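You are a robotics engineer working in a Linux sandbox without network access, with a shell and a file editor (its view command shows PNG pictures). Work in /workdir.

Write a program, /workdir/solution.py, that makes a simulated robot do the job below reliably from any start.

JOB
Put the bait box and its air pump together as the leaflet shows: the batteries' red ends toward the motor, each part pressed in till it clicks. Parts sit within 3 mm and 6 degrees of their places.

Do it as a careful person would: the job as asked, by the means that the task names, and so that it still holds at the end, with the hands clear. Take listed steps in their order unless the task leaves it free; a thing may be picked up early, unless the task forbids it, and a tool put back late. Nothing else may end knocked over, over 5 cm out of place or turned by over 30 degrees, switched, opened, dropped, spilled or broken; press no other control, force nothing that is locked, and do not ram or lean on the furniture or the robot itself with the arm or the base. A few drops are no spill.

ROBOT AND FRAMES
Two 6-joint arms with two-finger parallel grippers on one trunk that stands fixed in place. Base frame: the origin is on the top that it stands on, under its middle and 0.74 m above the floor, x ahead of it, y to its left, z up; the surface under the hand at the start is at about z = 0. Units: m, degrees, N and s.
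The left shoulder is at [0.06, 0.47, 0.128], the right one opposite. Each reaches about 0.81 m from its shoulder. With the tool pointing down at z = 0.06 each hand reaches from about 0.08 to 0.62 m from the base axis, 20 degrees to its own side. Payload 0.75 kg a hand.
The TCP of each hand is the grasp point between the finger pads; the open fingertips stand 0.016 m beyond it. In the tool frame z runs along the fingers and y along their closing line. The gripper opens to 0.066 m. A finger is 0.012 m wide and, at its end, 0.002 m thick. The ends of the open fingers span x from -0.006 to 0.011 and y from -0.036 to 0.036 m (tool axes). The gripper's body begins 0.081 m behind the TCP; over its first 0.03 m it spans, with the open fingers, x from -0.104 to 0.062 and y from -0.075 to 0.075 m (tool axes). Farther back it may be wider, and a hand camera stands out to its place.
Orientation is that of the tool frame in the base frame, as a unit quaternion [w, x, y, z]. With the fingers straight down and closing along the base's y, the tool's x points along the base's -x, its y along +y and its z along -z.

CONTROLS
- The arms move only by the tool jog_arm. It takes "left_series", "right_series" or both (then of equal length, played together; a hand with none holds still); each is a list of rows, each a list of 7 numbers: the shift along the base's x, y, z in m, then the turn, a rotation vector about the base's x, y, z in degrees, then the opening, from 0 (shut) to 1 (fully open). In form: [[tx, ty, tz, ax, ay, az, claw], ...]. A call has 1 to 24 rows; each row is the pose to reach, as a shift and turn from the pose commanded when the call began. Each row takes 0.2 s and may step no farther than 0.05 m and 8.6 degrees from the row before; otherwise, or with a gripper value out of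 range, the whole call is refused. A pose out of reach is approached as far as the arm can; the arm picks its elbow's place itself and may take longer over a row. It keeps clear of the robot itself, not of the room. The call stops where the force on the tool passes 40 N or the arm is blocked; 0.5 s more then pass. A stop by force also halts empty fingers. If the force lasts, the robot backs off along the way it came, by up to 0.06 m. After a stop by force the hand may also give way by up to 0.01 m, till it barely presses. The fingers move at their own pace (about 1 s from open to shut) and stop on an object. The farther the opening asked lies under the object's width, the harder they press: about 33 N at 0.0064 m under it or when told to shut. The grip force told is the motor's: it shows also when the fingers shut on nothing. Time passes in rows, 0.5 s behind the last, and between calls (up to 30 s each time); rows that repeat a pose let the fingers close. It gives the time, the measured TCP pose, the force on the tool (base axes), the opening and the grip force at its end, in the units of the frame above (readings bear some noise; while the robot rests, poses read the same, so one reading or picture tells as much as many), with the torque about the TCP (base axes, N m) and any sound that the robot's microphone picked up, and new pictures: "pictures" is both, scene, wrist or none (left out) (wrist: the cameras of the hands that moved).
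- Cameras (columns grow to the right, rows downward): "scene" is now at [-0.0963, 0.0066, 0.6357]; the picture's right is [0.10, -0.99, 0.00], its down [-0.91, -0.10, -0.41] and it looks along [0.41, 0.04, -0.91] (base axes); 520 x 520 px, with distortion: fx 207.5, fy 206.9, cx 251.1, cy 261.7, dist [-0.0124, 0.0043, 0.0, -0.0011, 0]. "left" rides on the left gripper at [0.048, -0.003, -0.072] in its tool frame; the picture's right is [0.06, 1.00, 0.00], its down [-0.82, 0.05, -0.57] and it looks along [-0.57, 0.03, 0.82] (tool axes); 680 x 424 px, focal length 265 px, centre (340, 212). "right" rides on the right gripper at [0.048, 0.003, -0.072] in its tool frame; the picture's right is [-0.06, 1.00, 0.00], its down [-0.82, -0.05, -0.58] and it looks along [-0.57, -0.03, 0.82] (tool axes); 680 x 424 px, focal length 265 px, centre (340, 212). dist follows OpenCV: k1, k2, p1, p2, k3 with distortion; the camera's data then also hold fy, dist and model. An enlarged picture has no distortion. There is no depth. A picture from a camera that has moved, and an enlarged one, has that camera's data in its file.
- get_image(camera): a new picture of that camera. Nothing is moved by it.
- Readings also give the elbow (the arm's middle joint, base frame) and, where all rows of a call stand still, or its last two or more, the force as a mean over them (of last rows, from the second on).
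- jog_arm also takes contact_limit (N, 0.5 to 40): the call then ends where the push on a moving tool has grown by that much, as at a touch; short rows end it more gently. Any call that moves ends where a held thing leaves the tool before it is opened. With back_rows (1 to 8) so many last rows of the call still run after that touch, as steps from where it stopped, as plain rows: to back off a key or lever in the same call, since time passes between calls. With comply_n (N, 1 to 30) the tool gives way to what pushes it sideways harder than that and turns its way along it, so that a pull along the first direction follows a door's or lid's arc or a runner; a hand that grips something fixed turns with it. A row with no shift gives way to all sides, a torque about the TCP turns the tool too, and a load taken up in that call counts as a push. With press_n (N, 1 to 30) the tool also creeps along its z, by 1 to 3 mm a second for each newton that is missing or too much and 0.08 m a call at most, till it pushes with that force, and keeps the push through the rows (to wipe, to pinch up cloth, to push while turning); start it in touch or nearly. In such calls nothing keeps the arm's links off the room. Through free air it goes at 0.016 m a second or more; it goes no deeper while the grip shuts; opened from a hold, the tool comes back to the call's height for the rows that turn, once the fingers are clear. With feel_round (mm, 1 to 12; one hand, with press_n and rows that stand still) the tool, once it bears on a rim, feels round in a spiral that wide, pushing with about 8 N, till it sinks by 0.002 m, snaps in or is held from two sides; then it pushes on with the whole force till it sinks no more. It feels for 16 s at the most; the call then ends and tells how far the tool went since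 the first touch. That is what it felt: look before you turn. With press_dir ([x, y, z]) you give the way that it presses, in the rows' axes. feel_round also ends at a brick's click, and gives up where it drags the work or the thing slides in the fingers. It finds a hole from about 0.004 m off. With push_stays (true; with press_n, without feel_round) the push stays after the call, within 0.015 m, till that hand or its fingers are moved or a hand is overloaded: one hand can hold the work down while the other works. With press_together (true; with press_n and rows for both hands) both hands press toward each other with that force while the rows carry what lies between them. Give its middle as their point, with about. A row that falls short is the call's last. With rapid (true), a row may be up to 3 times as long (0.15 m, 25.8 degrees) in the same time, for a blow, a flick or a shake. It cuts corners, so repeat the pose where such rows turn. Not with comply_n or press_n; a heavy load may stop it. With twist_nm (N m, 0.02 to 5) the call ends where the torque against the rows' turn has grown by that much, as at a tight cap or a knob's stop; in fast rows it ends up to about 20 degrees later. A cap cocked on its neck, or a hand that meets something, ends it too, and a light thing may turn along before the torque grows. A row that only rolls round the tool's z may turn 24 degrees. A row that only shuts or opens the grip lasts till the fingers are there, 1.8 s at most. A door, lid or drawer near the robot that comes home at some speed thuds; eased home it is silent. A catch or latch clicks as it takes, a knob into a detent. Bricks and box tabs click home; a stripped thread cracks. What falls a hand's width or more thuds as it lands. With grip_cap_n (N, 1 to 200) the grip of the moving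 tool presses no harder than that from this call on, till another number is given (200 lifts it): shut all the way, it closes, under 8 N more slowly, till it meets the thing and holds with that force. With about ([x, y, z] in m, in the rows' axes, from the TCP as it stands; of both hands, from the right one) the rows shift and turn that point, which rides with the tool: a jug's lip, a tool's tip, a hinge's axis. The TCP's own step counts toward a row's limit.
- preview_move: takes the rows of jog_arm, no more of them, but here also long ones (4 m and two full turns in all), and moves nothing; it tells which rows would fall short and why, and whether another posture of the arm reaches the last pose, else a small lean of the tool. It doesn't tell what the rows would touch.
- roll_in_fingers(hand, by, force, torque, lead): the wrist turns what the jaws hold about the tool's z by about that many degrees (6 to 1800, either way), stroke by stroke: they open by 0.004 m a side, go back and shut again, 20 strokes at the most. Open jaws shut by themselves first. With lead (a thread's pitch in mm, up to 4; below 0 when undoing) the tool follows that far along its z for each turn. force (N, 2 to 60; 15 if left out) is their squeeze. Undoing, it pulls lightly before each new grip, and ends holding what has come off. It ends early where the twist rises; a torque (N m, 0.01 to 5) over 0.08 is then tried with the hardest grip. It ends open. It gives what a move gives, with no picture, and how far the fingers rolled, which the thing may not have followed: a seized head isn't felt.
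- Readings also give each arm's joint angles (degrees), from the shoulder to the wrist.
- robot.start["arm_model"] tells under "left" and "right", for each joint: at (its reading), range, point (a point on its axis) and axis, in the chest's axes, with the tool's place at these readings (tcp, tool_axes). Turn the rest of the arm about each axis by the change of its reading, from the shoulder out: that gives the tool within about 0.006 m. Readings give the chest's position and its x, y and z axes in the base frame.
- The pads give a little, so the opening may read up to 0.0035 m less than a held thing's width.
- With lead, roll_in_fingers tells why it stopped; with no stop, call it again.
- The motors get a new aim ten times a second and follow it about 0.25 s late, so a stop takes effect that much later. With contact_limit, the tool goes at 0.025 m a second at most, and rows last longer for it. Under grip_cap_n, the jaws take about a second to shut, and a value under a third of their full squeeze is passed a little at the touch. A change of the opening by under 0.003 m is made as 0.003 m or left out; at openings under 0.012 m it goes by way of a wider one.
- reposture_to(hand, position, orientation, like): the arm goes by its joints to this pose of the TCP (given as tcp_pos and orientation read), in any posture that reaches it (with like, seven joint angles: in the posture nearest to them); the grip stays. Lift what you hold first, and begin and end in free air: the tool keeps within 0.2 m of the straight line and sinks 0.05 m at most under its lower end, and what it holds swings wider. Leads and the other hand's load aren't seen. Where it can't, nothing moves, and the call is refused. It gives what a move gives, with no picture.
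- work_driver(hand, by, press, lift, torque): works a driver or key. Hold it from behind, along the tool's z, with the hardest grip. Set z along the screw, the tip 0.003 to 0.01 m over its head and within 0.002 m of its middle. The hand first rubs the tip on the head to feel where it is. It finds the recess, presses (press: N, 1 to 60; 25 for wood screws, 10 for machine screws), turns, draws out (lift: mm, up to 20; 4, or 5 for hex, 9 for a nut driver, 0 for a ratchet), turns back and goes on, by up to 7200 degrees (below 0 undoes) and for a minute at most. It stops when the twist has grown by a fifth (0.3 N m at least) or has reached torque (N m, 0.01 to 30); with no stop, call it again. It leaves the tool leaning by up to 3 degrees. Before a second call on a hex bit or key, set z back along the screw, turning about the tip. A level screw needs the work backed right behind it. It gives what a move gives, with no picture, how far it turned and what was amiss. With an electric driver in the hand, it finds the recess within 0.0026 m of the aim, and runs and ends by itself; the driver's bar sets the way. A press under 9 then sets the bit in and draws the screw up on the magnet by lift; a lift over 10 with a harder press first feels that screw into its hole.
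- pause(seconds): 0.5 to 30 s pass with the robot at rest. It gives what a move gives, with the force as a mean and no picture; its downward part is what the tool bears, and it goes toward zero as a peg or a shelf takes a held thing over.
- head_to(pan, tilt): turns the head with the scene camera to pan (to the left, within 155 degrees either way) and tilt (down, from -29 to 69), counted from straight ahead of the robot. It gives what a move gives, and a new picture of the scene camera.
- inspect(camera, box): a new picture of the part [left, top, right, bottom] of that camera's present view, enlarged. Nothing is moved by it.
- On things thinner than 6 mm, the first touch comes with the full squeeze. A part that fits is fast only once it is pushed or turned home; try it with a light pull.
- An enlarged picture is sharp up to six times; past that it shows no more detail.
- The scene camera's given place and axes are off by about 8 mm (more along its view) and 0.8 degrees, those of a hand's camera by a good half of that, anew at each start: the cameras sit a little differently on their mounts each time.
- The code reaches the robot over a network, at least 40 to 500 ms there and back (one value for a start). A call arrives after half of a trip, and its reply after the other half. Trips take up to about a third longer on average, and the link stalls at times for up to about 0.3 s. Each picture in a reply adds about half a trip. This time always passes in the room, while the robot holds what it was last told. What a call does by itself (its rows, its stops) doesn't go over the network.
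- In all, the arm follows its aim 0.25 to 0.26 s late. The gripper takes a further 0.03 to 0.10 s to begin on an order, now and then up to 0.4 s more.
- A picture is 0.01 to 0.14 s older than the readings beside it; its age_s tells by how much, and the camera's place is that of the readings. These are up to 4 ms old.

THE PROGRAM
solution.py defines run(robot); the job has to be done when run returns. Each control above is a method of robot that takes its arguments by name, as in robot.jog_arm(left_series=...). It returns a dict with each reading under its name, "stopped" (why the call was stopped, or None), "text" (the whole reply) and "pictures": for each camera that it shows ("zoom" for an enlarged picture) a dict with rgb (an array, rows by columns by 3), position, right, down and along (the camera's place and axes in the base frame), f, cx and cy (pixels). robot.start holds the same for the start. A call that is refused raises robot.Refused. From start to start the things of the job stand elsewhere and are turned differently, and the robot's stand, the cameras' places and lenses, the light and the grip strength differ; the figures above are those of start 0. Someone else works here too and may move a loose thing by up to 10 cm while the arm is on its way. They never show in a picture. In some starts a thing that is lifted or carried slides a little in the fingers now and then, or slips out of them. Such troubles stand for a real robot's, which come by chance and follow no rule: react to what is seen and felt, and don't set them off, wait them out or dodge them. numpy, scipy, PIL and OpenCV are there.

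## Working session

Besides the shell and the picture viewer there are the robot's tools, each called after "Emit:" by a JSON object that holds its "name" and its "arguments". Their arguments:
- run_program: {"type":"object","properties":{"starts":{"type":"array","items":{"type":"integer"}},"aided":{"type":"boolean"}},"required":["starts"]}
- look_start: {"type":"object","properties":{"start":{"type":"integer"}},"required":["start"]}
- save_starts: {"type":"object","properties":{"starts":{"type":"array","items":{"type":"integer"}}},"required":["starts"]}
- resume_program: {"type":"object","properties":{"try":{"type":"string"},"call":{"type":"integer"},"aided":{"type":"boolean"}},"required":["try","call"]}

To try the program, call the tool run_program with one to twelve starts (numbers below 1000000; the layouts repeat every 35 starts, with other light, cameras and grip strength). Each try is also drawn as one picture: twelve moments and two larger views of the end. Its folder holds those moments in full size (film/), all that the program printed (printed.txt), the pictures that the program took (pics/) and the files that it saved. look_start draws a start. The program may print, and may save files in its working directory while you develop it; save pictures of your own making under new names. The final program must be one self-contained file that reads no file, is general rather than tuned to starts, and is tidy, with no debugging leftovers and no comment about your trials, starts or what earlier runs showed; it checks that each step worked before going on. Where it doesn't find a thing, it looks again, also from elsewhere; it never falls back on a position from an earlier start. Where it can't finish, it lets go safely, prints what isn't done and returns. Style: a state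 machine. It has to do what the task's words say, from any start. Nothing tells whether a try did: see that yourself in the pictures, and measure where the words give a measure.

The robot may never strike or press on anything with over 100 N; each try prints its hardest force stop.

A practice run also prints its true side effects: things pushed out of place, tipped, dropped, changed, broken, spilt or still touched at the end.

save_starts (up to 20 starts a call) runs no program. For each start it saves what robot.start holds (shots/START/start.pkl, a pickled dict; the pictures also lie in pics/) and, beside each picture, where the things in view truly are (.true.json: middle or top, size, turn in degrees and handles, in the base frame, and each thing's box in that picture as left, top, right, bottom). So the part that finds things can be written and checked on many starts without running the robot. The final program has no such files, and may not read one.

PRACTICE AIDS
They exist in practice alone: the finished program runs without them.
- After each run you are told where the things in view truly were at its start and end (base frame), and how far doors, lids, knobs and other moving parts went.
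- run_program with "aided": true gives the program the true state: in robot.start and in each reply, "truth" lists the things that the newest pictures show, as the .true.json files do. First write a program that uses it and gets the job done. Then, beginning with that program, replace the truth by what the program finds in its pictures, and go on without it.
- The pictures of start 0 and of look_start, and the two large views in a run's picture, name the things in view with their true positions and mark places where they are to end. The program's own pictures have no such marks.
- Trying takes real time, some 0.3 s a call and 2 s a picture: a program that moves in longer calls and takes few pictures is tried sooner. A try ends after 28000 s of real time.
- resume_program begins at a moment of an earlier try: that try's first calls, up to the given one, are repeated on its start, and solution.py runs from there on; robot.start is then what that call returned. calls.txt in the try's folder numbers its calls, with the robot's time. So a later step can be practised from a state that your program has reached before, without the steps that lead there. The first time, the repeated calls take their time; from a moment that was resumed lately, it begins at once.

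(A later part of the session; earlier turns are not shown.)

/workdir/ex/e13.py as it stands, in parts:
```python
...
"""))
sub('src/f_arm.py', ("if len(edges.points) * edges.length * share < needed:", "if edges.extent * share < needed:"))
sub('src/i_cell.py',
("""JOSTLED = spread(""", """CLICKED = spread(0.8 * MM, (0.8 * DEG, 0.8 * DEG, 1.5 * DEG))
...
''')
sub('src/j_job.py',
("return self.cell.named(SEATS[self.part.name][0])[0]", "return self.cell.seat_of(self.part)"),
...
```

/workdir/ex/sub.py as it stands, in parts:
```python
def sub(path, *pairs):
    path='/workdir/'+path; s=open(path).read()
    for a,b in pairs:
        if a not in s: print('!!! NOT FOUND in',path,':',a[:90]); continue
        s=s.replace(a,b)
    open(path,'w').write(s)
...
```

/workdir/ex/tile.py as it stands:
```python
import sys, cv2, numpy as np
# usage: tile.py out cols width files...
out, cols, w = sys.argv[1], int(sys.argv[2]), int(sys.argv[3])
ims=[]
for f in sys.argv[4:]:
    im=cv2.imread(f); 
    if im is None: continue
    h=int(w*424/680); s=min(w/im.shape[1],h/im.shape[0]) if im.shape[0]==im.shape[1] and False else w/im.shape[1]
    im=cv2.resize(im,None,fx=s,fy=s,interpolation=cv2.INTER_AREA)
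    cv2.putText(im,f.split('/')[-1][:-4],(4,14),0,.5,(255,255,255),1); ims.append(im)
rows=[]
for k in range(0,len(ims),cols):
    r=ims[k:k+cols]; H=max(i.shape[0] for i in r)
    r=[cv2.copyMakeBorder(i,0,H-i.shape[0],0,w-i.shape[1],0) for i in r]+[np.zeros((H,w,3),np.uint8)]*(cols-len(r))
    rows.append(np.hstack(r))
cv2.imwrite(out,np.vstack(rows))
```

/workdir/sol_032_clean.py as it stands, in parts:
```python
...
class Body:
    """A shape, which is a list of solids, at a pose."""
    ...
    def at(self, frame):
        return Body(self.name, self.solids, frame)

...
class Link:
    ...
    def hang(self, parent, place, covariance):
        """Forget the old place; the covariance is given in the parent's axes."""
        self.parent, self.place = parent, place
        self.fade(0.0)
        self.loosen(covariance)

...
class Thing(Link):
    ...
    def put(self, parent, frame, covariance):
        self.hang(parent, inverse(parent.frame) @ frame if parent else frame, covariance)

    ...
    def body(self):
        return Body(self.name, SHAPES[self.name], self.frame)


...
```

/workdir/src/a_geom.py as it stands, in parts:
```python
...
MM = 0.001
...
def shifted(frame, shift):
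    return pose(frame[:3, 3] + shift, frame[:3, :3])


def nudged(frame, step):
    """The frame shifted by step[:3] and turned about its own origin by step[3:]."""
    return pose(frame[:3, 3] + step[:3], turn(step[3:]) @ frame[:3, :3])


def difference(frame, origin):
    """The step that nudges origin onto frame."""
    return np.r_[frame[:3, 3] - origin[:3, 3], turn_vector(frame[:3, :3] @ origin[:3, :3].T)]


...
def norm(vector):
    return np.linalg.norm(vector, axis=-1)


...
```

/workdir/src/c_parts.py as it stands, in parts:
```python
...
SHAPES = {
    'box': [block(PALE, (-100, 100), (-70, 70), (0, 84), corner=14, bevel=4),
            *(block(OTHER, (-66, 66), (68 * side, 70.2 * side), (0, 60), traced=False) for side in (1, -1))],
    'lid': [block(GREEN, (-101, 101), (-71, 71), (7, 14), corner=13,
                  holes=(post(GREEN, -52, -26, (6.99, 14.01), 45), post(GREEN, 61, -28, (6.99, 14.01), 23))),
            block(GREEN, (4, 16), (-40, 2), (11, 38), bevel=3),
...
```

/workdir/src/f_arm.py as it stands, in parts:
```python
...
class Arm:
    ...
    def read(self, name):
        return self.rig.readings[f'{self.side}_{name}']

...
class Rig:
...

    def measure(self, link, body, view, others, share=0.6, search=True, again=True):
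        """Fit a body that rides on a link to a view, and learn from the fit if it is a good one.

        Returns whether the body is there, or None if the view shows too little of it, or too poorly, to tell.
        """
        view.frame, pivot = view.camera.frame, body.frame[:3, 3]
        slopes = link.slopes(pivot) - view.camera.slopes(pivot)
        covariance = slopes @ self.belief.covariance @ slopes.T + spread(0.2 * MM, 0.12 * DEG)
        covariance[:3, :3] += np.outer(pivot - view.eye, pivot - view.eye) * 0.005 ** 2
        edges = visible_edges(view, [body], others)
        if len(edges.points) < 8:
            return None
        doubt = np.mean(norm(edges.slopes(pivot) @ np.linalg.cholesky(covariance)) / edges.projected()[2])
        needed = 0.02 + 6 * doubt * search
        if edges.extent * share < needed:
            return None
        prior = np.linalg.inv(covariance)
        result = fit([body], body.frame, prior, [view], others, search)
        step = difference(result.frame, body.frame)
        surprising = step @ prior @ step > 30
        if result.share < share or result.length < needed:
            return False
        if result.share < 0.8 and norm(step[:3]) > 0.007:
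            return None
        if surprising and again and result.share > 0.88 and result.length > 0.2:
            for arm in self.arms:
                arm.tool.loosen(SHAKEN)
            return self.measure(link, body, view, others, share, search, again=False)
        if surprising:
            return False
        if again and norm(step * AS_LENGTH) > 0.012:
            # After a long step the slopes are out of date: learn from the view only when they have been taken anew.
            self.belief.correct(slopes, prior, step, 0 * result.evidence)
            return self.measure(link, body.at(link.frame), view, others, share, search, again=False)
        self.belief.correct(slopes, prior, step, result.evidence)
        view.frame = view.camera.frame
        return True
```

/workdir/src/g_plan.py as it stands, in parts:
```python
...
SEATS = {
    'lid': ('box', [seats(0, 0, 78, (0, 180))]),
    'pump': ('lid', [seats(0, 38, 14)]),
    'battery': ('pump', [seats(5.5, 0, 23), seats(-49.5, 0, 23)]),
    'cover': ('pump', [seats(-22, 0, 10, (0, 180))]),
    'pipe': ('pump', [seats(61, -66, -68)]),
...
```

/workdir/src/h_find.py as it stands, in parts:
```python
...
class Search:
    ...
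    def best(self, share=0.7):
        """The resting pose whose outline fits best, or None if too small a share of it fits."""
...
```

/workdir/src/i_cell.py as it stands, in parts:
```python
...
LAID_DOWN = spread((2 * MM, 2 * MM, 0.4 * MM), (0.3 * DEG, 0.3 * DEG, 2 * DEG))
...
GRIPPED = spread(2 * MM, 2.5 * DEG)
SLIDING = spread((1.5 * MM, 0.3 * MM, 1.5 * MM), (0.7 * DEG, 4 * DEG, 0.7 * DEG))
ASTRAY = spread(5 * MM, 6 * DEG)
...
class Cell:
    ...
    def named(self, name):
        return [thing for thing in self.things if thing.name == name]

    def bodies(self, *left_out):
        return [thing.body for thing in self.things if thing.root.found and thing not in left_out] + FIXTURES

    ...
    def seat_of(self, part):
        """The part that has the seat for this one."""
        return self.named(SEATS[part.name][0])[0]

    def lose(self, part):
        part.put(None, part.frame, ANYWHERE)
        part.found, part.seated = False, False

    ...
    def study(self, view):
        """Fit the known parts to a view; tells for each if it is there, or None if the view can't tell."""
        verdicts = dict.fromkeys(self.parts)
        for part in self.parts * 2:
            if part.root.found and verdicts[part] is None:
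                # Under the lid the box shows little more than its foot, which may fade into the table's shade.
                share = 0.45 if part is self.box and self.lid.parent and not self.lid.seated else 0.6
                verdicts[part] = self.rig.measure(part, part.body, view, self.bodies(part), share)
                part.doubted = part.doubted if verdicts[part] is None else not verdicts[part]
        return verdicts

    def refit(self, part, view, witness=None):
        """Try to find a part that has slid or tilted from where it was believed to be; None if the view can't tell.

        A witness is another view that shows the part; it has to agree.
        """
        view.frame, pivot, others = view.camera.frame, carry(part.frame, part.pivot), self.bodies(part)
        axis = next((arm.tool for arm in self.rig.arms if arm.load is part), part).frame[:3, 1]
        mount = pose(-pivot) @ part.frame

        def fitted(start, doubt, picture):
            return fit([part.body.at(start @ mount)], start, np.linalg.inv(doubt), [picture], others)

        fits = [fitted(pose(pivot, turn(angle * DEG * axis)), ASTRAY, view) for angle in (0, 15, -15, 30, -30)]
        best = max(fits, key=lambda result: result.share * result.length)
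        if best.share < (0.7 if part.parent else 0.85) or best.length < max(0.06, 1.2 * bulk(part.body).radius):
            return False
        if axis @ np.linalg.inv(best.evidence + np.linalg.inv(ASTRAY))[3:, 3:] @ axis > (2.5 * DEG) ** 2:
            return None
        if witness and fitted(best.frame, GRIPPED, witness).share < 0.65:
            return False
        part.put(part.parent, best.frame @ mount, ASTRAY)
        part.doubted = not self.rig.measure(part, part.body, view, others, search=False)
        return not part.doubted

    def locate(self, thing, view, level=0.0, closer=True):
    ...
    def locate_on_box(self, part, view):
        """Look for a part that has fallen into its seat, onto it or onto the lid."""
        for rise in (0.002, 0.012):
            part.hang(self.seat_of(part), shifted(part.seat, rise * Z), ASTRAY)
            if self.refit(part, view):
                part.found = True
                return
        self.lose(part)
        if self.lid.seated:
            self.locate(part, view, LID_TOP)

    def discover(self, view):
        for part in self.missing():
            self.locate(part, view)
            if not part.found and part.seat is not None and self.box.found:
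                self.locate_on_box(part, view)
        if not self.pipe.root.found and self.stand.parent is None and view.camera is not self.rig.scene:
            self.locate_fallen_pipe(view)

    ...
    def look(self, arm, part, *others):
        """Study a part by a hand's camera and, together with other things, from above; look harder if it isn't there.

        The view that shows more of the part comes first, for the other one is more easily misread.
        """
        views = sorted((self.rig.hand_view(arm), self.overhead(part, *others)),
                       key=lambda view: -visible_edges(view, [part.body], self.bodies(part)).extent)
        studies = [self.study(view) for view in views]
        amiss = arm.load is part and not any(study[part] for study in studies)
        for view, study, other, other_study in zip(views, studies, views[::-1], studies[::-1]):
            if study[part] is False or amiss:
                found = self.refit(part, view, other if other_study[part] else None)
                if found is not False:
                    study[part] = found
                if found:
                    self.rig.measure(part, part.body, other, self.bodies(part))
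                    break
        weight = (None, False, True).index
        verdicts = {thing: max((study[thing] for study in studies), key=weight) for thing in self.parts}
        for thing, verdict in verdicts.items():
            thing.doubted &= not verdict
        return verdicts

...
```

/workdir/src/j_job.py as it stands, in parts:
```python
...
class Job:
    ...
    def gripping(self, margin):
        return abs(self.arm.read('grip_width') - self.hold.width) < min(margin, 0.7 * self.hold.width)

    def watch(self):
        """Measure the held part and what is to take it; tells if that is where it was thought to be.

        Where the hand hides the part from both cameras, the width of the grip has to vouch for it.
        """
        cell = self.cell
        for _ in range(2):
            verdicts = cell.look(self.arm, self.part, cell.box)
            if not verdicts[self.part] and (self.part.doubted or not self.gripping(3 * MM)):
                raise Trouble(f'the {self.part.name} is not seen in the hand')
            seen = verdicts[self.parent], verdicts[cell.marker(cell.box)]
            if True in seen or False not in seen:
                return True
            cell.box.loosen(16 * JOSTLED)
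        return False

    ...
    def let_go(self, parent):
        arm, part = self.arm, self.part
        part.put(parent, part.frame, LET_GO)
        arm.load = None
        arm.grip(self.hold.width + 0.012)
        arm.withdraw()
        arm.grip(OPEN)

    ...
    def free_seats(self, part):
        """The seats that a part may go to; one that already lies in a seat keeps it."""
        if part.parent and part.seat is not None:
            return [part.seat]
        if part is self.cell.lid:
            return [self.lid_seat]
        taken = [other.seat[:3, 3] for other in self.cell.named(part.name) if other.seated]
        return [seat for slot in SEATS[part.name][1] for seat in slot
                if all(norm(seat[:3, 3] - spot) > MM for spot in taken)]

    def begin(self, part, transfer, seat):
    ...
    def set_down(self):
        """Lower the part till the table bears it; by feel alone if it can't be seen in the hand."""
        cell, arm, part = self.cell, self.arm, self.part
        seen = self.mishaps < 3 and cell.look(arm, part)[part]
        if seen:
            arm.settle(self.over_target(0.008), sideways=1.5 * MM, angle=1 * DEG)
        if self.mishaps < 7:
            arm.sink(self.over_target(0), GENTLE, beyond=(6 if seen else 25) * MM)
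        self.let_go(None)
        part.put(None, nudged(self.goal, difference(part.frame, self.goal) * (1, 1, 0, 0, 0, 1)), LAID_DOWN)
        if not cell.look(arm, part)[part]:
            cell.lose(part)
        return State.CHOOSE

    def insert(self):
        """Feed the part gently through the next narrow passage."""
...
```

```bash
cd /workdir; sed -n 1,88p src/a_geom.py; sed -n 60,155p src/e_kin.py
```

```text
"""Assemble the aerated bait box in the leaflet's order: lid, pump, batteries, cover, air pipe, hatch plug.

The parts are found by fitting their outlines to the pictures. One filter keeps their poses together with the errors of
the arms and the cameras, so that every picture corrects all of them. The class Job at the end is the state machine.
"""
import itertools
from collections import Counter
from contextlib import suppress
from dataclasses import dataclass, field, replace
from enum import Enum

import cv2
import numpy as np
from scipy.linalg import block_diag
from scipy.spatial.transform import Rotation

MM = 0.001
DEG = np.pi / 180
X, Y, Z = np.eye(3)


# ---------------------------------------------------------------- rigid motions

def turn(vector):
    """Rotation matrix of a rotation vector in radians."""
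    return cv2.Rodrigues(np.asarray(vector, float))[0]


def turn_vector(matrix):
    return Rotation.from_matrix(matrix).as_rotvec()


def pose(position=(0, 0, 0), axes=None):
    result = np.eye(4)
    result[:3, 3] = position
    if axes is not None:
        result[:3, :3] = axes
    return result


def inverse(frame):
    return pose(-frame[:3, :3].T @ frame[:3, 3], frame[:3, :3].T)


def carry(frame, points):
    """The points as a frame carries them, or as each of many frames does."""
    moved = np.asarray(points, float) @ np.swapaxes(frame[..., :3, :3], -1, -2)
    return moved + (frame[:3, 3] if frame.ndim == 2 else frame[..., None, :3, 3])


def shifted(frame, shift):
    return pose(frame[:3, 3] + shift, frame[:3, :3])


def nudged(frame, step):
    """The frame shifted by step[:3] and turned about its own origin by step[3:]."""
    return pose(frame[:3, 3] + step[:3], turn(step[3:]) @ frame[:3, :3])


def difference(frame, origin):
    """The step that nudges origin onto frame."""
    return np.r_[frame[:3, 3] - origin[:3, 3], turn_vector(frame[:3, :3] @ origin[:3, :3].T)]


def line(first, last, shift, angle):
    """Frames from after the first up to the last, no farther apart than a shift and an angle."""
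    step = difference(last, first)
    count = int(max(norm(step[:3]) / shift, norm(step[3:]) / angle)) + 1
    return [nudged(first, step * (k + 1) / count) for k in range(count)]


def turned(frames, yaws=range(0, 360, 15)):
    """Each of the frames turned about the vertical by each of the angles, in degrees."""
    return [pose(axes=turn(yaw * DEG * Z)) @ frame for frame in frames for yaw in yaws]


def norm(vector):
    return np.linalg.norm(vector, axis=-1)


def unit(vector):
    return vector / np.maximum(norm(vector), 1e-12)[..., None]


def spread(shift, rotation):
    """Covariance of a pose from its standard deviations along and about the axes."""
    return np.diag(np.r_[np.broadcast_to(shift, 3), np.broadcast_to(rotation, 3)] ** 2.0)


    def slopes(self, pivot):
        """How a point that rides on the link shifts, and the link turns, with each error of the belief."""
        result = self.parent.slopes(pivot) if self.parent else np.zeros((6, len(self.belief.covariance)))
        origin = self.origin
        axes = origin[:3, :3]
        result[:, self.rows] = np.block([[axes, np.cross(axes.T, pivot - origin[:3, 3]).T], [0 * axes, axes]])
        return result


class Camera(Link):
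    colour_cast = 0


class Thing(Link):
    """A part or an obstacle. Its parent is a hand, the part that it sits in, or None on the table."""

    def __init__(self, belief, name):
        super().__init__(belief, None, pose(), EXACT)
        self.name, self.found, self.doubted = name, False, False
        self.seat, self.seated = None, False

    @property
    def root(self):
        """The thing on the table or in a hand that this one rides on, or the thing itself."""
        return self.parent.root if isinstance(self.parent, Thing) else self

    def put(self, parent, frame, covariance):
        self.hang(parent, inverse(parent.frame) @ frame if parent else frame, covariance)

    @property
    def body(self):
        return Body(self.name, SHAPES[self.name], self.frame)


# ---------------------------------------------------------------- arm kinematics

DOWN = np.diag([-1.0, 1.0, -1.0])


def pointing(yaw, pitch=0.0):
    """Tool axes: fingers down, then leaned by pitch about the closing line, then turned by yaw."""
    return turn(yaw * Z) @ turn(-pitch * Y) @ DOWN


def chain(places, angles):
    """The frames of an arm's six links, the last of which is the tool's."""
    steps = [place @ pose(axes=turn(axis * angle)) for place, axis, angle in zip(places, Kinematics.AXES, angles)]
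    return list(itertools.accumulate(steps, np.matmul))


class Kinematics:
    """The ideal arm: swing, shoulder, elbow, forearm roll, wrist pitch and spin, sized by the robot's own model."""
    AXES = (Z, Y, Y, Z, Y, Z)

    def __init__(self, model, chest):
        joints = [0, 1, 3, 4, 5, 6]
        shoulder, elbow, wrist = np.array(model['point'])[[1, 3, 5]]
        self.shoulder = shoulder + chest
        self.upper, self.fore, self.hand = norm(np.diff([shoulder, elbow, wrist, model['tcp']], axis=0))
        outward = np.cross(model['axis'][1], Z)
        crank = np.arctan2((elbow - shoulder) @ outward, (elbow - shoulder)[2]) - model['at'][1] * DEG
        self.limits = np.radians(model['range'])[joints] + crank * np.c_[[0, 1, -1, 0, 0, 0]]
        self.places = [pose(self.shoulder), *(pose(length * Z) for length in (0, self.upper, self.fore, 0, self.hand))]

    def tool(self, angles):
        return chain(self.places, angles)[-1]

    def levers(self, angles):
        """How fast the tool rises as each joint turns."""
        links = chain(self.places, angles)
        return np.array([np.cross(link[:3, :3] @ axis, links[-1][:3, 3] - link[:3, 3])[2]
                         for link, axis in zip(links, self.AXES)])

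    def solve(self, tools):
        """Joint angles for tool poses, elbow up and wrist unflipped, and the reach that the arm has to spare."""
        fingers, closing = tools[..., :3, 2], tools[..., :3, 1]
        wrist = tools[..., :3, 3] - self.hand * fingers - self.shoulder
        swing, flat, span = np.arctan2(wrist[..., 1], wrist[..., 0]), norm(wrist[..., :2]), norm(wrist)
        lift = np.arccos(np.clip((self.upper ** 2 + span ** 2 - self.fore ** 2) / (2 * self.upper * span), -1, 1))
        bend = np.arccos(np.clip((span ** 2 - self.upper ** 2 - self.fore ** 2) / (2 * self.upper * self.fore), -1, 1))
        upper = np.arctan2(flat, wrist[..., 2]) - lift
        across = np.stack([-np.sin(swing), np.cos(swing), 0 * swing], -1)
        along = np.stack([np.sin(upper + bend) * np.cos(swing), np.sin(upper + bend) * np.sin(swing),
                          np.cos(upper + bend)], -1)
        hinge = unit(np.cross(along, fingers))
        roll = np.arctan2((np.cross(across, hinge) * along).sum(-1), (across * hinge).sum(-1))
        spin = np.arctan2((np.cross(hinge, closing) * fingers).sum(-1), (hinge * closing).sum(-1))
        pitch = np.arccos(np.clip((along * fingers).sum(-1), -1, 1))
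        return np.stack([swing, upper, bend, roll, pitch, spin], -1), self.upper + self.fore - span

    def forearm(self, tools):
        """Where the elbow and the wrist are at these tool poses."""
        swing, upper = np.moveaxis(self.solve(tools)[0][..., :2], -1, 0)
        way = np.stack([np.sin(upper) * np.cos(swing), np.sin(upper) * np.sin(swing), np.cos(upper)], -1)
        return self.shoulder + self.upper * way, tools[..., :3, 3] - self.hand * tools[..., :3, 2]
```

```bash
cd /workdir; grep -h "refit" runs/02[3-9]_*/log.txt runs/03[0-6]_*/log.txt | grep -v "\[-\?0\. \+-\?0\. \+-\?0\. \+-\?0\. \+-\?0\. \+-\?0\.\]" | sort | awk '{print}' | cut -c1-100 | head -120
```

```text
  refit battery True [  0.4 -14.7  -0.1  -2.8  -0.6   0. ]
  refit battery True [  0.5 -14.8   0.8  -2.8  -0.8   0.4]
  refit battery True [  0.8   0.3   0.1   8.7 -14.9   0.5]
  refit battery True [  1.   -2.7   1.2 -10.1  -3.5  -1.7]
  refit battery True [  4.    2.1   1.    5.3 -11.2   3.9]
  refit battery True [  7.3 -11.3   1.   -2.3  -1.3   0.3]
  refit battery True [ -6.4 -12.4  -0.1  -2.8   0.5  -0. ]
  refit battery True [ 1.  -2.1  1.8 -9.6 -2.8 -0.5]
  refit battery True [ 7.  12.5 -1.1  2.5 -1.3 -0.2]
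  refit battery True [ 9.1 -7.6  5.3 -2.2 -1.7 -1.4]
  refit battery True [ 9.5 -0.9 -0.3 -1.7 -1.9 -0.1]
  refit battery True [ 9.6 -5.9  5.1 -2.5 -1.1 -0.4]
  refit battery True [-10.5   5.5  -3.2   0.9   2.   -0.1]
  refit battery True [-12.4   6.9  -1.7   0.4   2.7  -0.3]
  refit battery True [-12.4  -7.2  -0.1  -0.    3.2   0.1]
  refit battery True [-14.7   8.1  -0.6   0.8   3.3  -1. ]
  refit battery True [-15.1   0.8  -0.2   0.5   2.8  -0.3]
  refit battery True [-15.4  -0.3  -0.2   0.7   2.8  -0.1]
  refit battery True [-16.1  -0.8   0.3   0.5   3.2  -0.1]
  refit battery True [-6.9 12.9 -0.7  3.   0.7 -0.7]
  refit battery True [-7.7 11.7 -0.5  2.   1.9  0.1]
  refit battery True [-8.1 12.6  1.1  3.   0.5  0.6]
  refit battery True [-8.5 13.7  0.5  2.5  1.8  0.3]
  refit battery True [10.8 -4.5  4.3 -0.7 -2.4  0.7]
  refit battery True [10.8 -5.3  4.2 -0.3 -2.7  0.7]
  refit battery True [11.  -4.9  4.4 -1.2 -2.5  0.1]
  refit battery True [12.3  7.7  0.5  1.7 -2.2  0.1]
  refit battery True [12.5 -7.1  1.3 -0.2 -3.3  0.6]
  refit battery True [13.3  8.4 -0.6  0.4 -3.5  0.1]
  refit battery True [13.3 -7.3 -0.  -2.7 -2.7 -0.4]
  refit box True [ -3.8  -1.6  -1.8 -10.4  25.5   3.7]
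  refit box True [ -8.9  16.8   3.6  12.8 -25.   -3.7]
  refit lid True [ 6.1  5.7 -8.4  1.2  0.3  0.6]
  refit lid True [-0.7  0.6 -0.7 -0.5 -1.  -0.3]
  refit lid True [-1.3  0.2 -3.6  0.1  4.   0.1]
  refit lid True [-4.1 -6.2 -0.5  0.1 -0.1 -0.1]
  refit pipe False [ 23.   15.4  -0.4   6.5 -10.1  -0.1]
  refit pipe True [ 1.1 -4.8 -6.6 -2.2  0.6  0.2]
  refit pipe True [ 2.8 -1.2 -6.8 -0.2 -0.3 -2.8]
  refit pipe True [ 4.2  0.4 -2.8  0.9 -2.5 -0.8]
  refit pipe True [-0.7  1.1 -1.8  0.4  0.4  4.6]
  refit pipe True [-2.6 14.9 -8.9  6.9  0.8 -1.4]
  refit pipe True [-21.9 -14.3   7.2  -6.    7.9  -0.5]
  refit pipe True [-35.   11.1  27.9   4.9  16.4  -0.5]
  refit pipe True [-6.4  1.8 -0.4  0.1  0.8 -0.2]
  refit pump True [ 0.5  0.1 -0.2 -0.1  0.1 -0.2]
  refit pump True [-0.6 -1.6 -1.7 -2.7  1.1  0.3]
  refit pump True [-0.9 -2.  -2.7 -3.7  1.3  0.2]
search | lid(l0) refit+ catch6 | pump(r19) set_down | pump(r1) | battery(r1) | battery(r7) refit-x2 
search | lid(l0) | pump(r19) set_down | pump(r1) press | battery(r1) refit-x2 | battery(r7) search r
search | lid(l1) | pump(r18) press | battery(l2) | battery(r16) set_down refit+ | battery(l1) refit-
search | lid(l5) | pump(r25) !the right arm stopped in row 8 (right hand): the held thing left the t
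search | lid(l5) | pump(r25) set_down | pump(l21) press | battery(r0) set_down | battery(l1) refit+ 
| box(l0) set_down | lid(l1) | pump(r17) press | battery(r0) | battery(r14) set_down refit+ | batter
| box(l1) refit- refit+ | box(r17) refit- refit+ | lid(l1) search | pump(r25) set_down | pump(r18) p
| box(l1) refit-x3 !the box has moved! recover search | lid(l1) | pump(r25) set_down | pump(r18) pre
| box(l1) set_down refit- | lid(l2) | pump(r19) | battery(r1) catch17 | battery(r3) | cover(l2) | pi
| box(l1) set_down | lid(l1) catch7 | pump(r25) set_down | pump(r18) press | battery(r3)x2 refit- ca
| box(l1) set_down | lid(l1) search | pump(r24) set_down | pump(r19) set_down | pump(r1) | battery(r
| box(l1) set_down | lid(l4) refit-x2 !the lid has moved! recover search refit-x4 | lid(l4) refit+ |
| box(l14) !the left arm stopped in row 5 (left hand): the held thing left the too! recover search |
| box(l14) set_down refit- | lid(l1) | pump(r25) refit-x2 !the pump has moved! recover search | pump
| box(l14) set_down | lid(l1) pressx2 search | lid(l1) | pump(r18) press | battery(r3) refit+ catch1
| box(r14) set_down | lid(l1) | pump(r17) press | battery(r0) | battery(r14) set_down refit+ | batte
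| box(r14) set_down | lid(l1) | pump(r17) press | battery(r0) | battery(r14) set_down refit- refit+ 
| box(r14) set_down | lid(l1) | pump(r17) | battery(r0) | battery(r14) set_down refit+ | battery(r2)
| box(r18) refit-x2 search | box(l0) set_down | lid(l1) | pump(r17) DROP !dropped on purpose! recove
| box(r4) set_down | lid(l2) refit-x3 !the lid has moved! recover search refit-x2 | lid(l6) | pump(r
| box(r4) set_down | lid(l2) | pump(r21) refit-x2 !the pump has moved! recover search | pump(r19) se
| lid(l0) refit-x2 search refit-x2 | lid(l0) | pump(r24) set_down | pump(r20) set_down | pump(r1) pr
| lid(l0) | pump(l21) press | battery(r0) set_down | battery(l2) !the left arm stopped in row 5 (lef
| lid(l0) | pump(l21) press | battery(r0) set_down | battery(l2) | battery(r17) set_down refit+ | ba
| lid(l0) | pump(l21) press | battery(r0) set_down | battery(l3) catch17 | battery(r15) refit-x2 sea
| lid(l0) | pump(r18) !the right arm stopped in row 5 (right hand): the held thing left the t! recov
| lid(l0) | pump(r18) !the right arm stopped in row 5 (right hand): the held thing left the t! recov
| lid(l0) | pump(r19) set_down | pump(r1) press | battery(r1) | battery(r7) | cover(l4) | pipe(r6) |
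| lid(l0) | pump(r24) refit-x2 search | pump(r26) set_down | pump(r18) set_down | pump(r1) press | b
| lid(l0) | pump(r25) set_down search | pump(r15) | battery(r1)x2 refit- set_down refit- refit+ sear
| lid(l0) | pump(r25) set_down | pump(l21) press | battery(l5) | battery(r5) set_down refit-x2 searc
| lid(l1) catch8 | pump(r25) DROP !dropped on purpose! recover search | pump(r18) DROP !dropped on p
| lid(l1) refit-x2 !the lid has moved! recover search refit-x4 finish calls 43
| lid(l1) refit-x2 search refit-x2 | lid(l1) | pump(r25) set_down | pump(r18) press | battery(r5) !t
| lid(l1) refit-x3 !the lid has moved! recover search refit-x2 | box(l1) refit- set_down | lid(l0) c
| lid(l1) set_down | lid(r3) | pump(r24) set_down | pump(r19) set_down | pump(r0) catch5 | battery(r
| lid(l1) | pump(r18) DROP !dropped on purpose! recover search refit-x8 lean-x3 refit-x8 | pump(r1) 
| lid(l1) | pump(r18) set_down | pump(l3) | battery(l0) | battery(r0) set_down | battery(l1) refit- 
| lid(l1) | pump(r24) !the right arm stopped in row 5 (right hand): the held thing left the t! recov
| lid(l1) | pump(r24) DROP !dropped on purpose! recover search | pump(r20) DROP !dropped on purpose!
| lid(l1) | pump(r24) set_down | pump(r18) | battery(r0) refit-x2 !the battery has moved! recover se
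| lid(l1) | pump(r25) refit-x2 search | pump(r25) set_down | pump(r17) | battery(r1) refit-x2 | batt
| lid(l1) | pump(r25) set_down | pump(l21) | battery(l5) | battery(r5) refit- set_down | battery(l0)
| lid(l1) | pump(r25) set_down | pump(r17) press | battery(r1) refit- !the battery has moved! recove
| lid(l1) | pump(r25) set_down | pump(r17) | battery(r1) refit-x2 | battery(r0) | cover(l7) refit- |
| lid(l1) | pump(r25) set_down | pump(r18) press | battery(r5) set_down | battery(r2) refit-x2 | bat
| lid(l18) | pump(r24) set_down | pump(r18) !the right arm stopped in row 5 (right hand): the held t
| lid(l19) | pump(r25) set_down | pump(l21) | battery(r5) | battery(l15) !the left arm fell short! r
| lid(l2) !the left arm stopped in row 10 (left hand): the held thing left the to! recover search | 
| lid(l2) !the left arm stopped in row 4 (left hand): the held thing left the too! recover search re
| lid(l2) !the left arm stopped in row 5 (left hand): the held thing left the too! recover search re
| lid(l2) refit+ refit-x2 !the lid has moved! recover search refit-x2 | lid(l2) | pump(r22) set_down
| lid(l2) refit+ | pump(r22) set_down | pump(r2) press | battery(l5) | battery(r2) catch19 | cover(l
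| lid(l2) refit-x2 !the lid has moved! recover search refit-x2 | lid(l2) | pump(r15) !the right arm 
| lid(l2) | pump(r17) | battery(r1) refit- | battery(r26) set_down refit+ | battery(r0) | cover(l4) 
| lid(l2) | pump(r17) | battery(r1) | battery(r26) set_down refit+ | battery(r0) | cover(l4) set_dow
| lid(l2) | pump(r21) set_down | pump(r2) press | battery(l9) | battery(l18) set_down refit+ | batte
| lid(l2) | pump(r21) set_down | pump(r3) press | battery(l9) | battery(l18) set_down refit+ | batte
| lid(l2) | pump(r22) set_down | pump(r2) !the right arm stopped in row 5 (right hand): the held thi
| lid(l2) | pump(r31) set_down | pump(r30) set_down | pump(r15) refit+ finish calls 212
| lid(l4) !the left arm stopped in row 4 (left hand): the held thing left the too! recover search re
| lid(l4) | pump(r18) set_down | pump(l1) press | battery(r5) | battery(l15) !the left arm would fal
| lid(l4) | pump(r24) set_down | pump(l21) press | battery(r5) | battery(l15) !the left arm would fa
| lid(l5) | pump(r24) set_down | pump(l23) !the left arm stopped in row 7 (left hand): the held thin
| lid(l5) | pump(r25) !the right arm stopped in row 5 (right hand): the held thing left the t! recov
| lid(l5) | pump(r25) set_down | pump(l21) press | battery(r0) !the right arm stopped in row 5 (righ
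| lid(l5) | pump(r25) set_down | pump(l23) press | battery(r3) | battery(r1) refit- | cover(l4) refi
| lid(l9) refit-x2 search refit-x2 | lid(l9) | pump(l21) press | battery(r1) refit+ | battery(r1) | 
| lid(l9) | pump(l21) press | battery(r1) refit+ | battery(r1) | cover(l2) | pipe(r3) | plug(l35) fi
| lid(l9) | pump(r25) DROP !dropped on purpose! recover search | pump(l23) DROP !dropped on purpose!
| lid(l9) | pump(r25) set_down | pump(l23) press | battery(r3) refit- | battery(r5) | cover(l4) | pi
```

```bash
cd /workdir; python3 ex/tile.py v/a.png 3 600 runs/036_start185/o{155,156,175,176,178,186}.jpg; sed -n 120,184p src/h_find.py; sed -n 1,60p src/e_kin.py
```

```text
        turns = Rotation.from_rotvec(width * rotation * random.normal(size=(1999, 3)))
        frames[1:, :3, :3] = turns.as_matrix() @ frames[1:, :3, :3]
    return frames[score(frames).argmax()]


def probe(view, image, points, beyond=0.0):
    """The values of an image of the view's size where these points lie."""
    pixels = view.project(points)[0]
    columns, rows = np.moveaxis(np.clip(np.rint(pixels), 0, view.size - 1).astype(int), -1, 0)
    return np.where(view.shows(pixels), image[rows, columns], beyond)


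def find_leaflet(view):
    """The leaflet is where a line along its lower rim is pale, and a line just outside it is wood."""
    board = SHAPES['leaflet'][0]
    rim = [(x, -1) for x in np.linspace(-1, 1, 21)] + [(x, z) for x in (-1, 1) for z in np.linspace(-0.9, -0.4, 6)]
    inner, outer = (carry(board.frame, [(x, -1, z) for x, z in rim] * (board.half + margin * (1 - Y)))
                    for margin in (-5 * MM, 7 * MM))
    pale, wood = (cv2.GaussianBlur(soft(2 * tint(view.logs, colour)), (0, 0), 1) for colour in (PALE, WOOD))

    def score(frames):
        return (probe(view, pale - wood, carry(frames, inner)) + probe(view, wood, carry(frames, outer))).mean(-1)

    grid = itertools.product(np.arange(0.35, 0.7, 0.008), np.arange(-0.2, 0.2, 0.015), range(-114, -65, 3))
    frames = np.array([pose((x, y, 0), turn(yaw * DEG * Z)) for x, y, yaw in grid])
    return likeliest(score, frames, 8 * MM * (1 - Z), 2 * DEG * Z)


def blue_rays(view):
    """For each of the largest blue patches: the points along its ray where the pipe's stone might be."""
    blue = (tint(view.logs, BLUE) > 0) & view.over_table(view.grid(1))
    stats, middles = (table[1:] for table in cv2.connectedComponentsWithStats(np.uint8(blue))[2:])
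    heights = np.arange(0.005, 0.17, 0.002)[:, None]
    return [view.at_height(middles[k], heights) for k in np.argsort(-stats[:, 4])[:3] if stats[k, 4] > 60]


def near_pale(view, depth, others):
    """An image that is one on pale pixels and fades beside them; one half where other things could be the cause."""
    colours = cast([*others, *view.robot], view.eye, view.rays(view.grid(4)))[1]
    unknown = cv2.dilate(np.uint8(np.isin(colours, [PALE, DARK, WOOD, ROBOT])), None, iterations=2)
    unknown = (cv2.resize(unknown, view.rgb.shape[1::-1]) > 0) | ~view.over_table(view.grid(1))
    gaps = cv2.distanceTransform(np.uint8((tint(view.logs, PALE) < 0.3) | unknown), cv2.DIST_L2, 3)
    return np.where(unknown, 0.5, np.exp(-gaps * depth / view.focal / 0.012))


def find_fallen_pipe(views, ray, others):
    """The pipe in any attitude: its stone is where the ray looks blue in the second view, the rest on pale pixels."""
    blue = probe(views[1], cv2.GaussianBlur(soft(2 * tint(views[1].logs, BLUE)), (0, 0), 4), ray)
    if blue.max() < 0.3:
        return None
    stone = ray[blue.argmax()]
    images = [near_pale(view, view.project(stone)[1], others) for view in views]
    spine = np.array([*((0, 0, z) for z in range(25, 120, 15)), *((0, y, 121) for y in range(0, 70, 8)), (0, 66, 105)])

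    def score(frames):
        points = carry(frames, spine * MM)
        seen = sum(probe(view, image, points, 0.5) for view, image in zip(views, images))
        return (seen + 100 * np.minimum(points[..., 2], 0)).mean(-1) - (norm(frames[:, :3, 3] - stone) / 0.03) ** 2

    frames = np.array([pose(stone, axes) for axes in Rotation.random(20000, 0).as_matrix()])
    middle = likeliest(score, frames, 3 * MM, 6 * DEG) @ pose((0, 0.02, 0.088))
    mount = pose((0, -0.02, -0.1))
    prior = np.linalg.inv(spread(4 * MM, 5 * DEG))
    result = fit([Body('pipe', SHAPES['pipe'], middle @ mount)], middle, prior, views, others)
    return result.frame @ mount if result.share > 0.72 and result.length > 0.3 else None


# ---------------------------------------------------------------- what is believed about poses

EXACT = spread(0, 0)


class Belief:
    """One Kalman filter over all links: the arms' errors, the cameras' mounts and the poses of the things."""

    def __init__(self):
        self.links, self.covariance = [], np.zeros((0, 0))

    def enrol(self, link):
        self.links.append(link)
        self.covariance = np.pad(self.covariance, (0, 6))
        return slice(len(self.covariance) - 6, len(self.covariance))

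    def correct(self, slopes, prior, step, evidence):
        """Take in a fit that began with this prior and moved by this step."""
        gain = self.covariance @ slopes.T @ prior
        self.covariance -= gain @ (np.linalg.inv(prior) - np.linalg.inv(prior + evidence)) @ gain.T
        self.covariance = (self.covariance + self.covariance.T) / 2
        for link in self.links:
            error = gain[link.rows] @ step
            link.place = link.place @ pose(error[:3], turn(error[3:]))


class Link:
    """A frame that hangs at an uncertain place on its parent and may move on from there in a known way."""

    def __init__(self, belief, parent, place, covariance):
        self.belief, self.motion, self.pivot = belief, pose(), np.zeros(3)
        self.rows = belief.enrol(self)
        self.hang(parent, place, covariance)

    def hang(self, parent, place, covariance):
        """Forget the old place; the covariance is given in the parent's axes."""
        self.parent, self.place = parent, place
        self.fade(0.0)
        self.loosen(covariance)

    def fade(self, memory):
        self.belief.covariance[self.rows] *= memory
        self.belief.covariance[:, self.rows] *= memory

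    def loosen(self, covariance):
        """Allow for more shift, and for more turn about the pivot."""
        axes = np.kron(np.eye(2), self.place[:3, :3].T)
        axes[:3, 3:] = np.cross(self.pivot, self.place[:3, :3]).T
        self.belief.covariance[self.rows, self.rows] += axes @ covariance @ axes.T

    @property
    def origin(self):
        return self.parent.frame @ self.place if self.parent else self.place

    @property
    def frame(self):
        return self.origin @ self.motion
```

View /workdir/v/a.png

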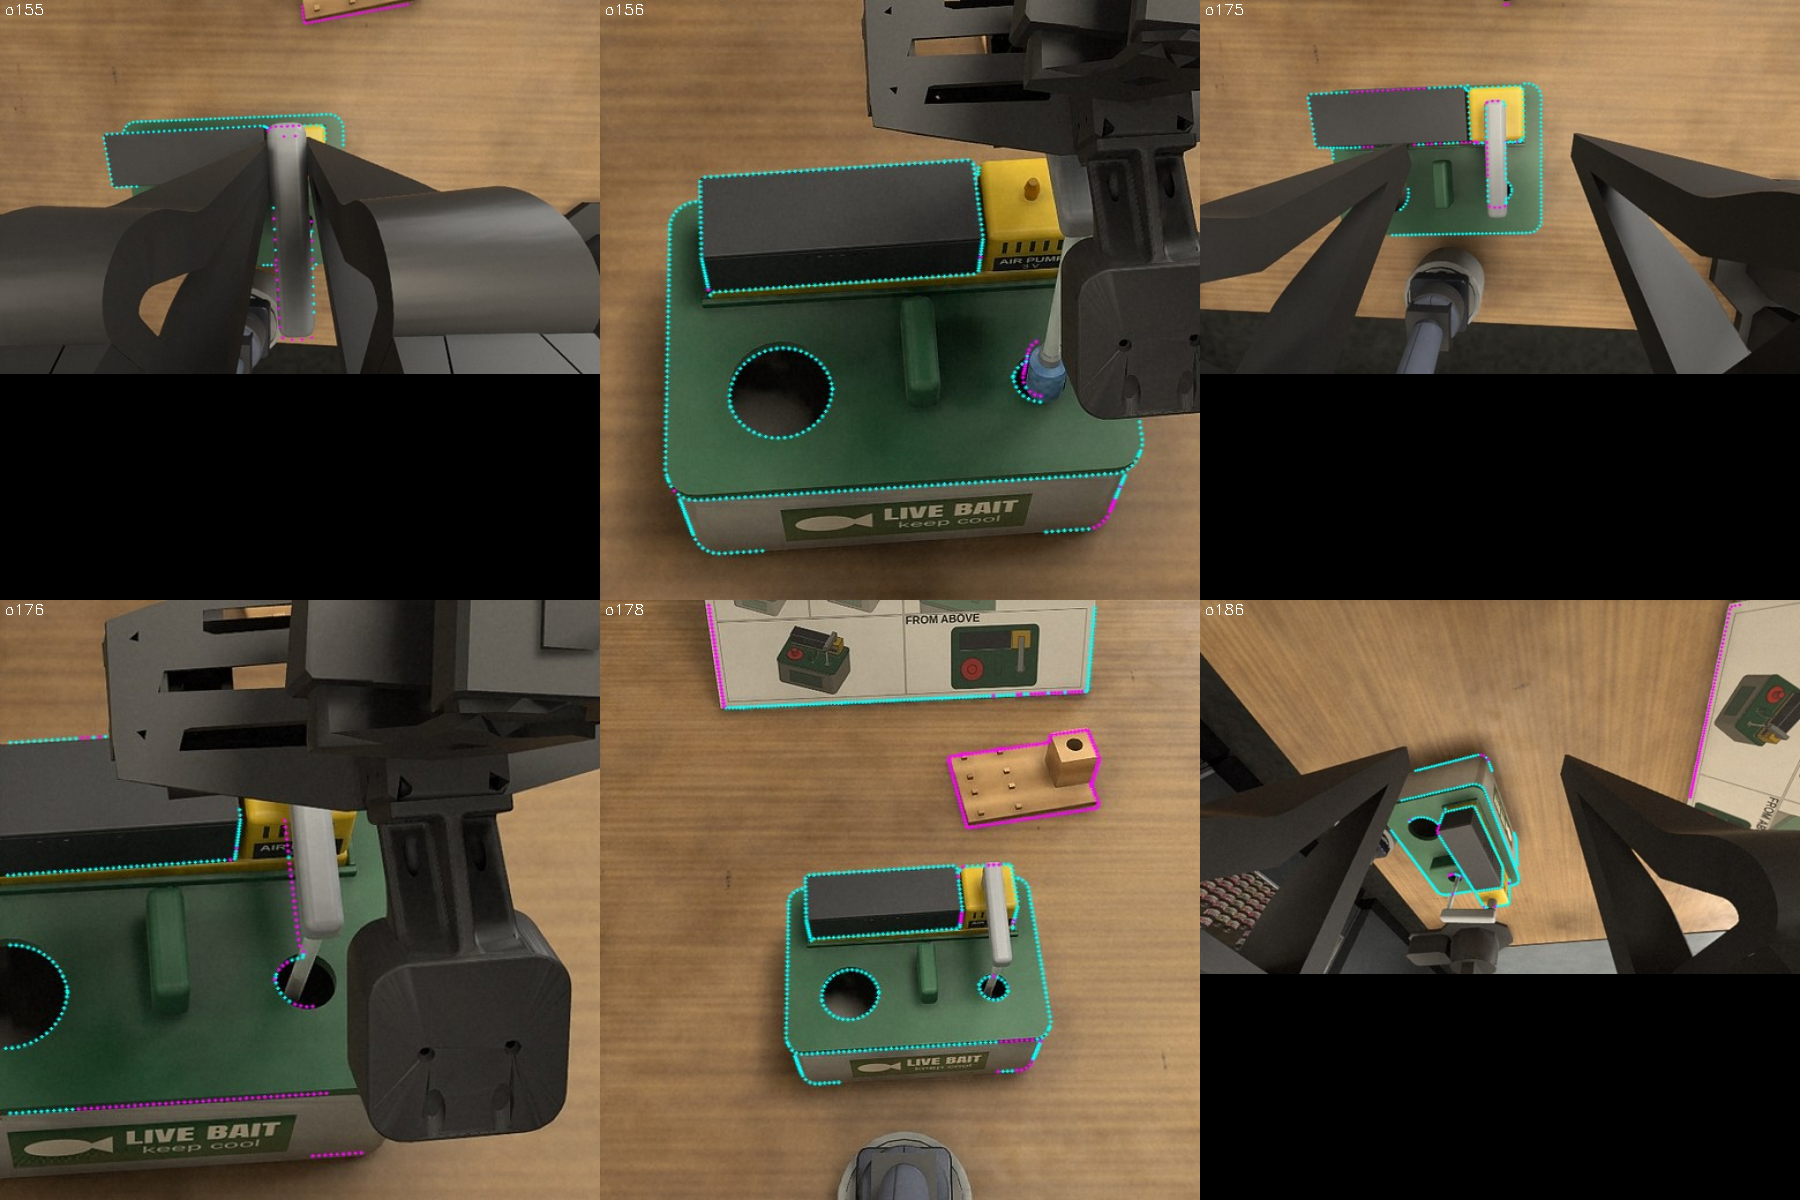

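```bash
cd /workdir; cat ex/sub.py; cat > /tmp/p.py <<'EOF'
import sys; sys.path.insert(0,'ex'); from sub import *
sub('src/f_arm.py',
("""    def measure(self, link, body, view, others, share=0.6, search=True, again=True):
        \"\"\"Fit a body that rides on a link to a view, and learn from the fit if it is a good one.

        Returns whether the body is there, or None if the view shows too little of it, or too poorly, to tell.
""","""    def measure(self, link, body, view, others, share=0.6, caution=6, again=True):
        \"\"\"Fit a body that rides on a link to a view, and learn from the fit if it is a good one.

        The outline has to be longer than its place is in doubt, by the factor of caution; with none, it isn't searched.
        Returns whether the body is there, or None if the view shows too little of it, or too poorly, to tell.
"""),
("needed = 0.02 + 6 * doubt * search","needed = 0.02 + caution * doubt"),
("[view], others, search)\n","[view], others, search=caution > 0)\n"),
("return self.measure(link, body, view, others, share, search, again=False)","return self.measure(link, body, view, others, share, caution, again=False)"),
("return self.measure(link, body.at(link.frame), view, others, share, search, again=False)","return self.measure(link, body.at(link.frame), view, others, share, caution, again=False)"),
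)
s=open('src/i_cell.py').read().replace('search=False','caution=0'); open('src/i_cell.py','w').write(s)
sub('src/i_cell.py',
("""                part.doubted = part.doubted if verdicts[part] is None else not verdicts[part]
        return verdicts
""","""                part.doubted = part.doubted if verdicts[part] is None else not verdicts[part]
        return verdicts

    def spot_stone(self, view):
        \"\"\"Measure the held pipe by its stone alone, which nothing else resembles once the batteries are covered.\"\"\"
        stone = Body('stone', SHAPES['pipe'][-1:], self.pipe.frame)
        return self.rig.measure(self.pipe, stone, view, self.bodies(self.pipe), share=0.7, caution=1)
"""),
("""        part.put(part.parent, best.frame @ mount, ASTRAY)
        part.doubted = not self.rig.measure(part, part.body, view, others, caution=0)
        return not part.doubted
""","""        before = part.frame
        part.put(part.parent, best.frame @ mount, ASTRAY)
        part.doubted = not self.rig.measure(part, part.body, view, others, caution=0)
        if part.doubted:
            part.put(part.parent, before, GRIPPED + SLIDING)
        return not part.doubted
"""),
("""        \"\"\"Look for a part that has fallen into its seat, onto it or onto the lid.\"\"\"
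        for rise in (0.002, 0.012):
            part.hang(self.seat_of(part), shifted(part.seat, rise * Z), ASTRAY)
            if self.refit(part, view):
                part.found = True
                return
""","""        \"\"\"Look for a part that has fallen into a seat, onto it or onto the lid.\"\"\"
        ready = self.seat_of(part).seated
        likely = [part.seat] if part.seat is not None else [slot[0] for slot in self.vacant_slots(part.name) if ready]
        for seat, rise in itertools.product(likely, (0.002, 0.012)):
            part.hang(self.seat_of(part), shifted(seat, rise * Z), ASTRAY)
            if self.refit(part, view):
                part.found, part.seat = True, seat
                return
"""),
("""            if not part.found and part.seat is not None and self.box.found:
""","""            if not part.found and self.box.found:
"""),
("""    def lose(self, part):""","""    def vacant_slots(self, name):
        \"\"\"The places for this kind of part that none has clicked into, each with the ways that it may sit there.\"\"\"
        taken = [part.seat[:3, 3] for part in self.named(name) if part.seated]
        return [slot for slot in SEATS[name][1] if all(norm(slot[0][:3, 3] - spot) > MM for spot in taken)]

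    def lose(self, part):"""),
("""        amiss = arm.load is part and not any(study[part] for study in studies)
""","""        for view, study in zip(views, studies):
            if arm.load is part is self.pipe and not study[part] and self.spot_stone(view):
                study[part] = True
        amiss = arm.load is part and not any(study[part] for study in studies)
"""),
)
sub('src/j_job.py',
("""        Where the hand hides the part from both cameras, the width of the grip has to vouch for it.
""","""        The width of the grip has to vouch for a part that the hand hides, and for the pipe's bar, which it shades.
"""),
("""            if not verdicts[self.part] and (self.part.doubted or not self.gripping(3 * MM)):
""","""            vouched = self.gripping(3 * MM) and (self.part is cell.pipe or not self.part.doubted)
            if not verdicts[self.part] and not vouched:
"""),
("""        taken = [other.seat[:3, 3] for other in self.cell.named(part.name) if other.seated]
        return [seat for slot in SEATS[part.name][1] for seat in slot
                if all(norm(seat[:3, 3] - spot) > MM for spot in taken)]
""","""        return [seat for slot in self.cell.vacant_slots(part.name) for seat in slot]
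"""),
("""        self.let_go(None)
        part.put(None, nudged(self.goal, difference(part.frame, self.goal) * (1, 1, 0, 0, 0, 1)), LAID_DOWN)
        if not cell.look(arm, part)[part]:
""","""        landed = self.height < 0.01
        self.let_go(None)
        part.put(None, nudged(self.goal, difference(part.frame, self.goal) * (1, 1, 0, 0, 0, 1)), LAID_DOWN)
        if not (landed and cell.look(arm, part)[part]):
"""),
)
EOF
python3 /tmp/p.py; grep -n "search=" src/*.py; ./mk.sh && python3 ex/lint.py; cat ex/force.py; cat ex/dev.py
```

```text
def sub(path, *pairs):
    path='/workdir/'+path; s=open(path).read()
    for a,b in pairs:
        if a not in s: print('!!! NOT FOUND in',path,':',a[:90]); continue
        s=s.replace(a,b)
    open(path,'w').write(s)
def cut(path, first, last, new):
    path='/workdir/'+path; s=open(path).read(); a=s.index(first); b=s.index(last,a) if last else len(s)
    open(path,'w').write(s[:a]+new+s[b:])
src/d_vision.py:215:def fit(bodies, frame, prior, views, others=(), search=True):
src/f_arm.py:222:        result = fit([body], body.frame, prior, [view], others, search=caution > 0)
2187 solution.py
unused arg outline hollow
unused arg hit eye
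unused def survey
unused def choose
unused def set_down
unused def insert
unused def check
unused def press
unused def recover
unused constants []

for _name in ('lid', 'cover'):
    for _k, _hold in enumerate(HOLDS[_name]): _hold.toll = 6 * (_k < 14)
import pickle,json,time,glob,sys,os
os.chdir('/workdir')
for f in sorted(glob.glob('src/[a-z]_*.py')): exec(compile(open(f).read(),f,'exec'))
_d=open('ex/dims.py').read(); exec(_d[_d.index('def rest'):_d.index('P0.update')]); exec(open('ex/opt.py').read())
np.set_printoptions(precision=2,suppress=True,linewidth=200)
U=np.r_[[MM]*3,[DEG]*3]
def toolof(st,h):
    q=st[h+'_orientation']; return pose(st[h+'_tcp_pos'],Rotation.from_quat([*q[1:],q[0]]).as_matrix())
def finger_mask(v,tool,w):
    m=np.zeros(v.rgb.shape[:2],np.uint8)
    for s in (1,-1):
        for h in Finger(s,w).hulls:
            cv2.fillConvexPoly(m,cv2.convexHull(np.clip(v.project(carry(tool,h))[0],-9e3,9e3).astype(np.int32)),1)
    return cv2.dilate(m,np.ones((7,7),np.uint8))>0

def information(a,b): return np.linalg.inv(spread(a,b))

def heading(f): return np.arctan2(f[1,0],f[0,0])
```

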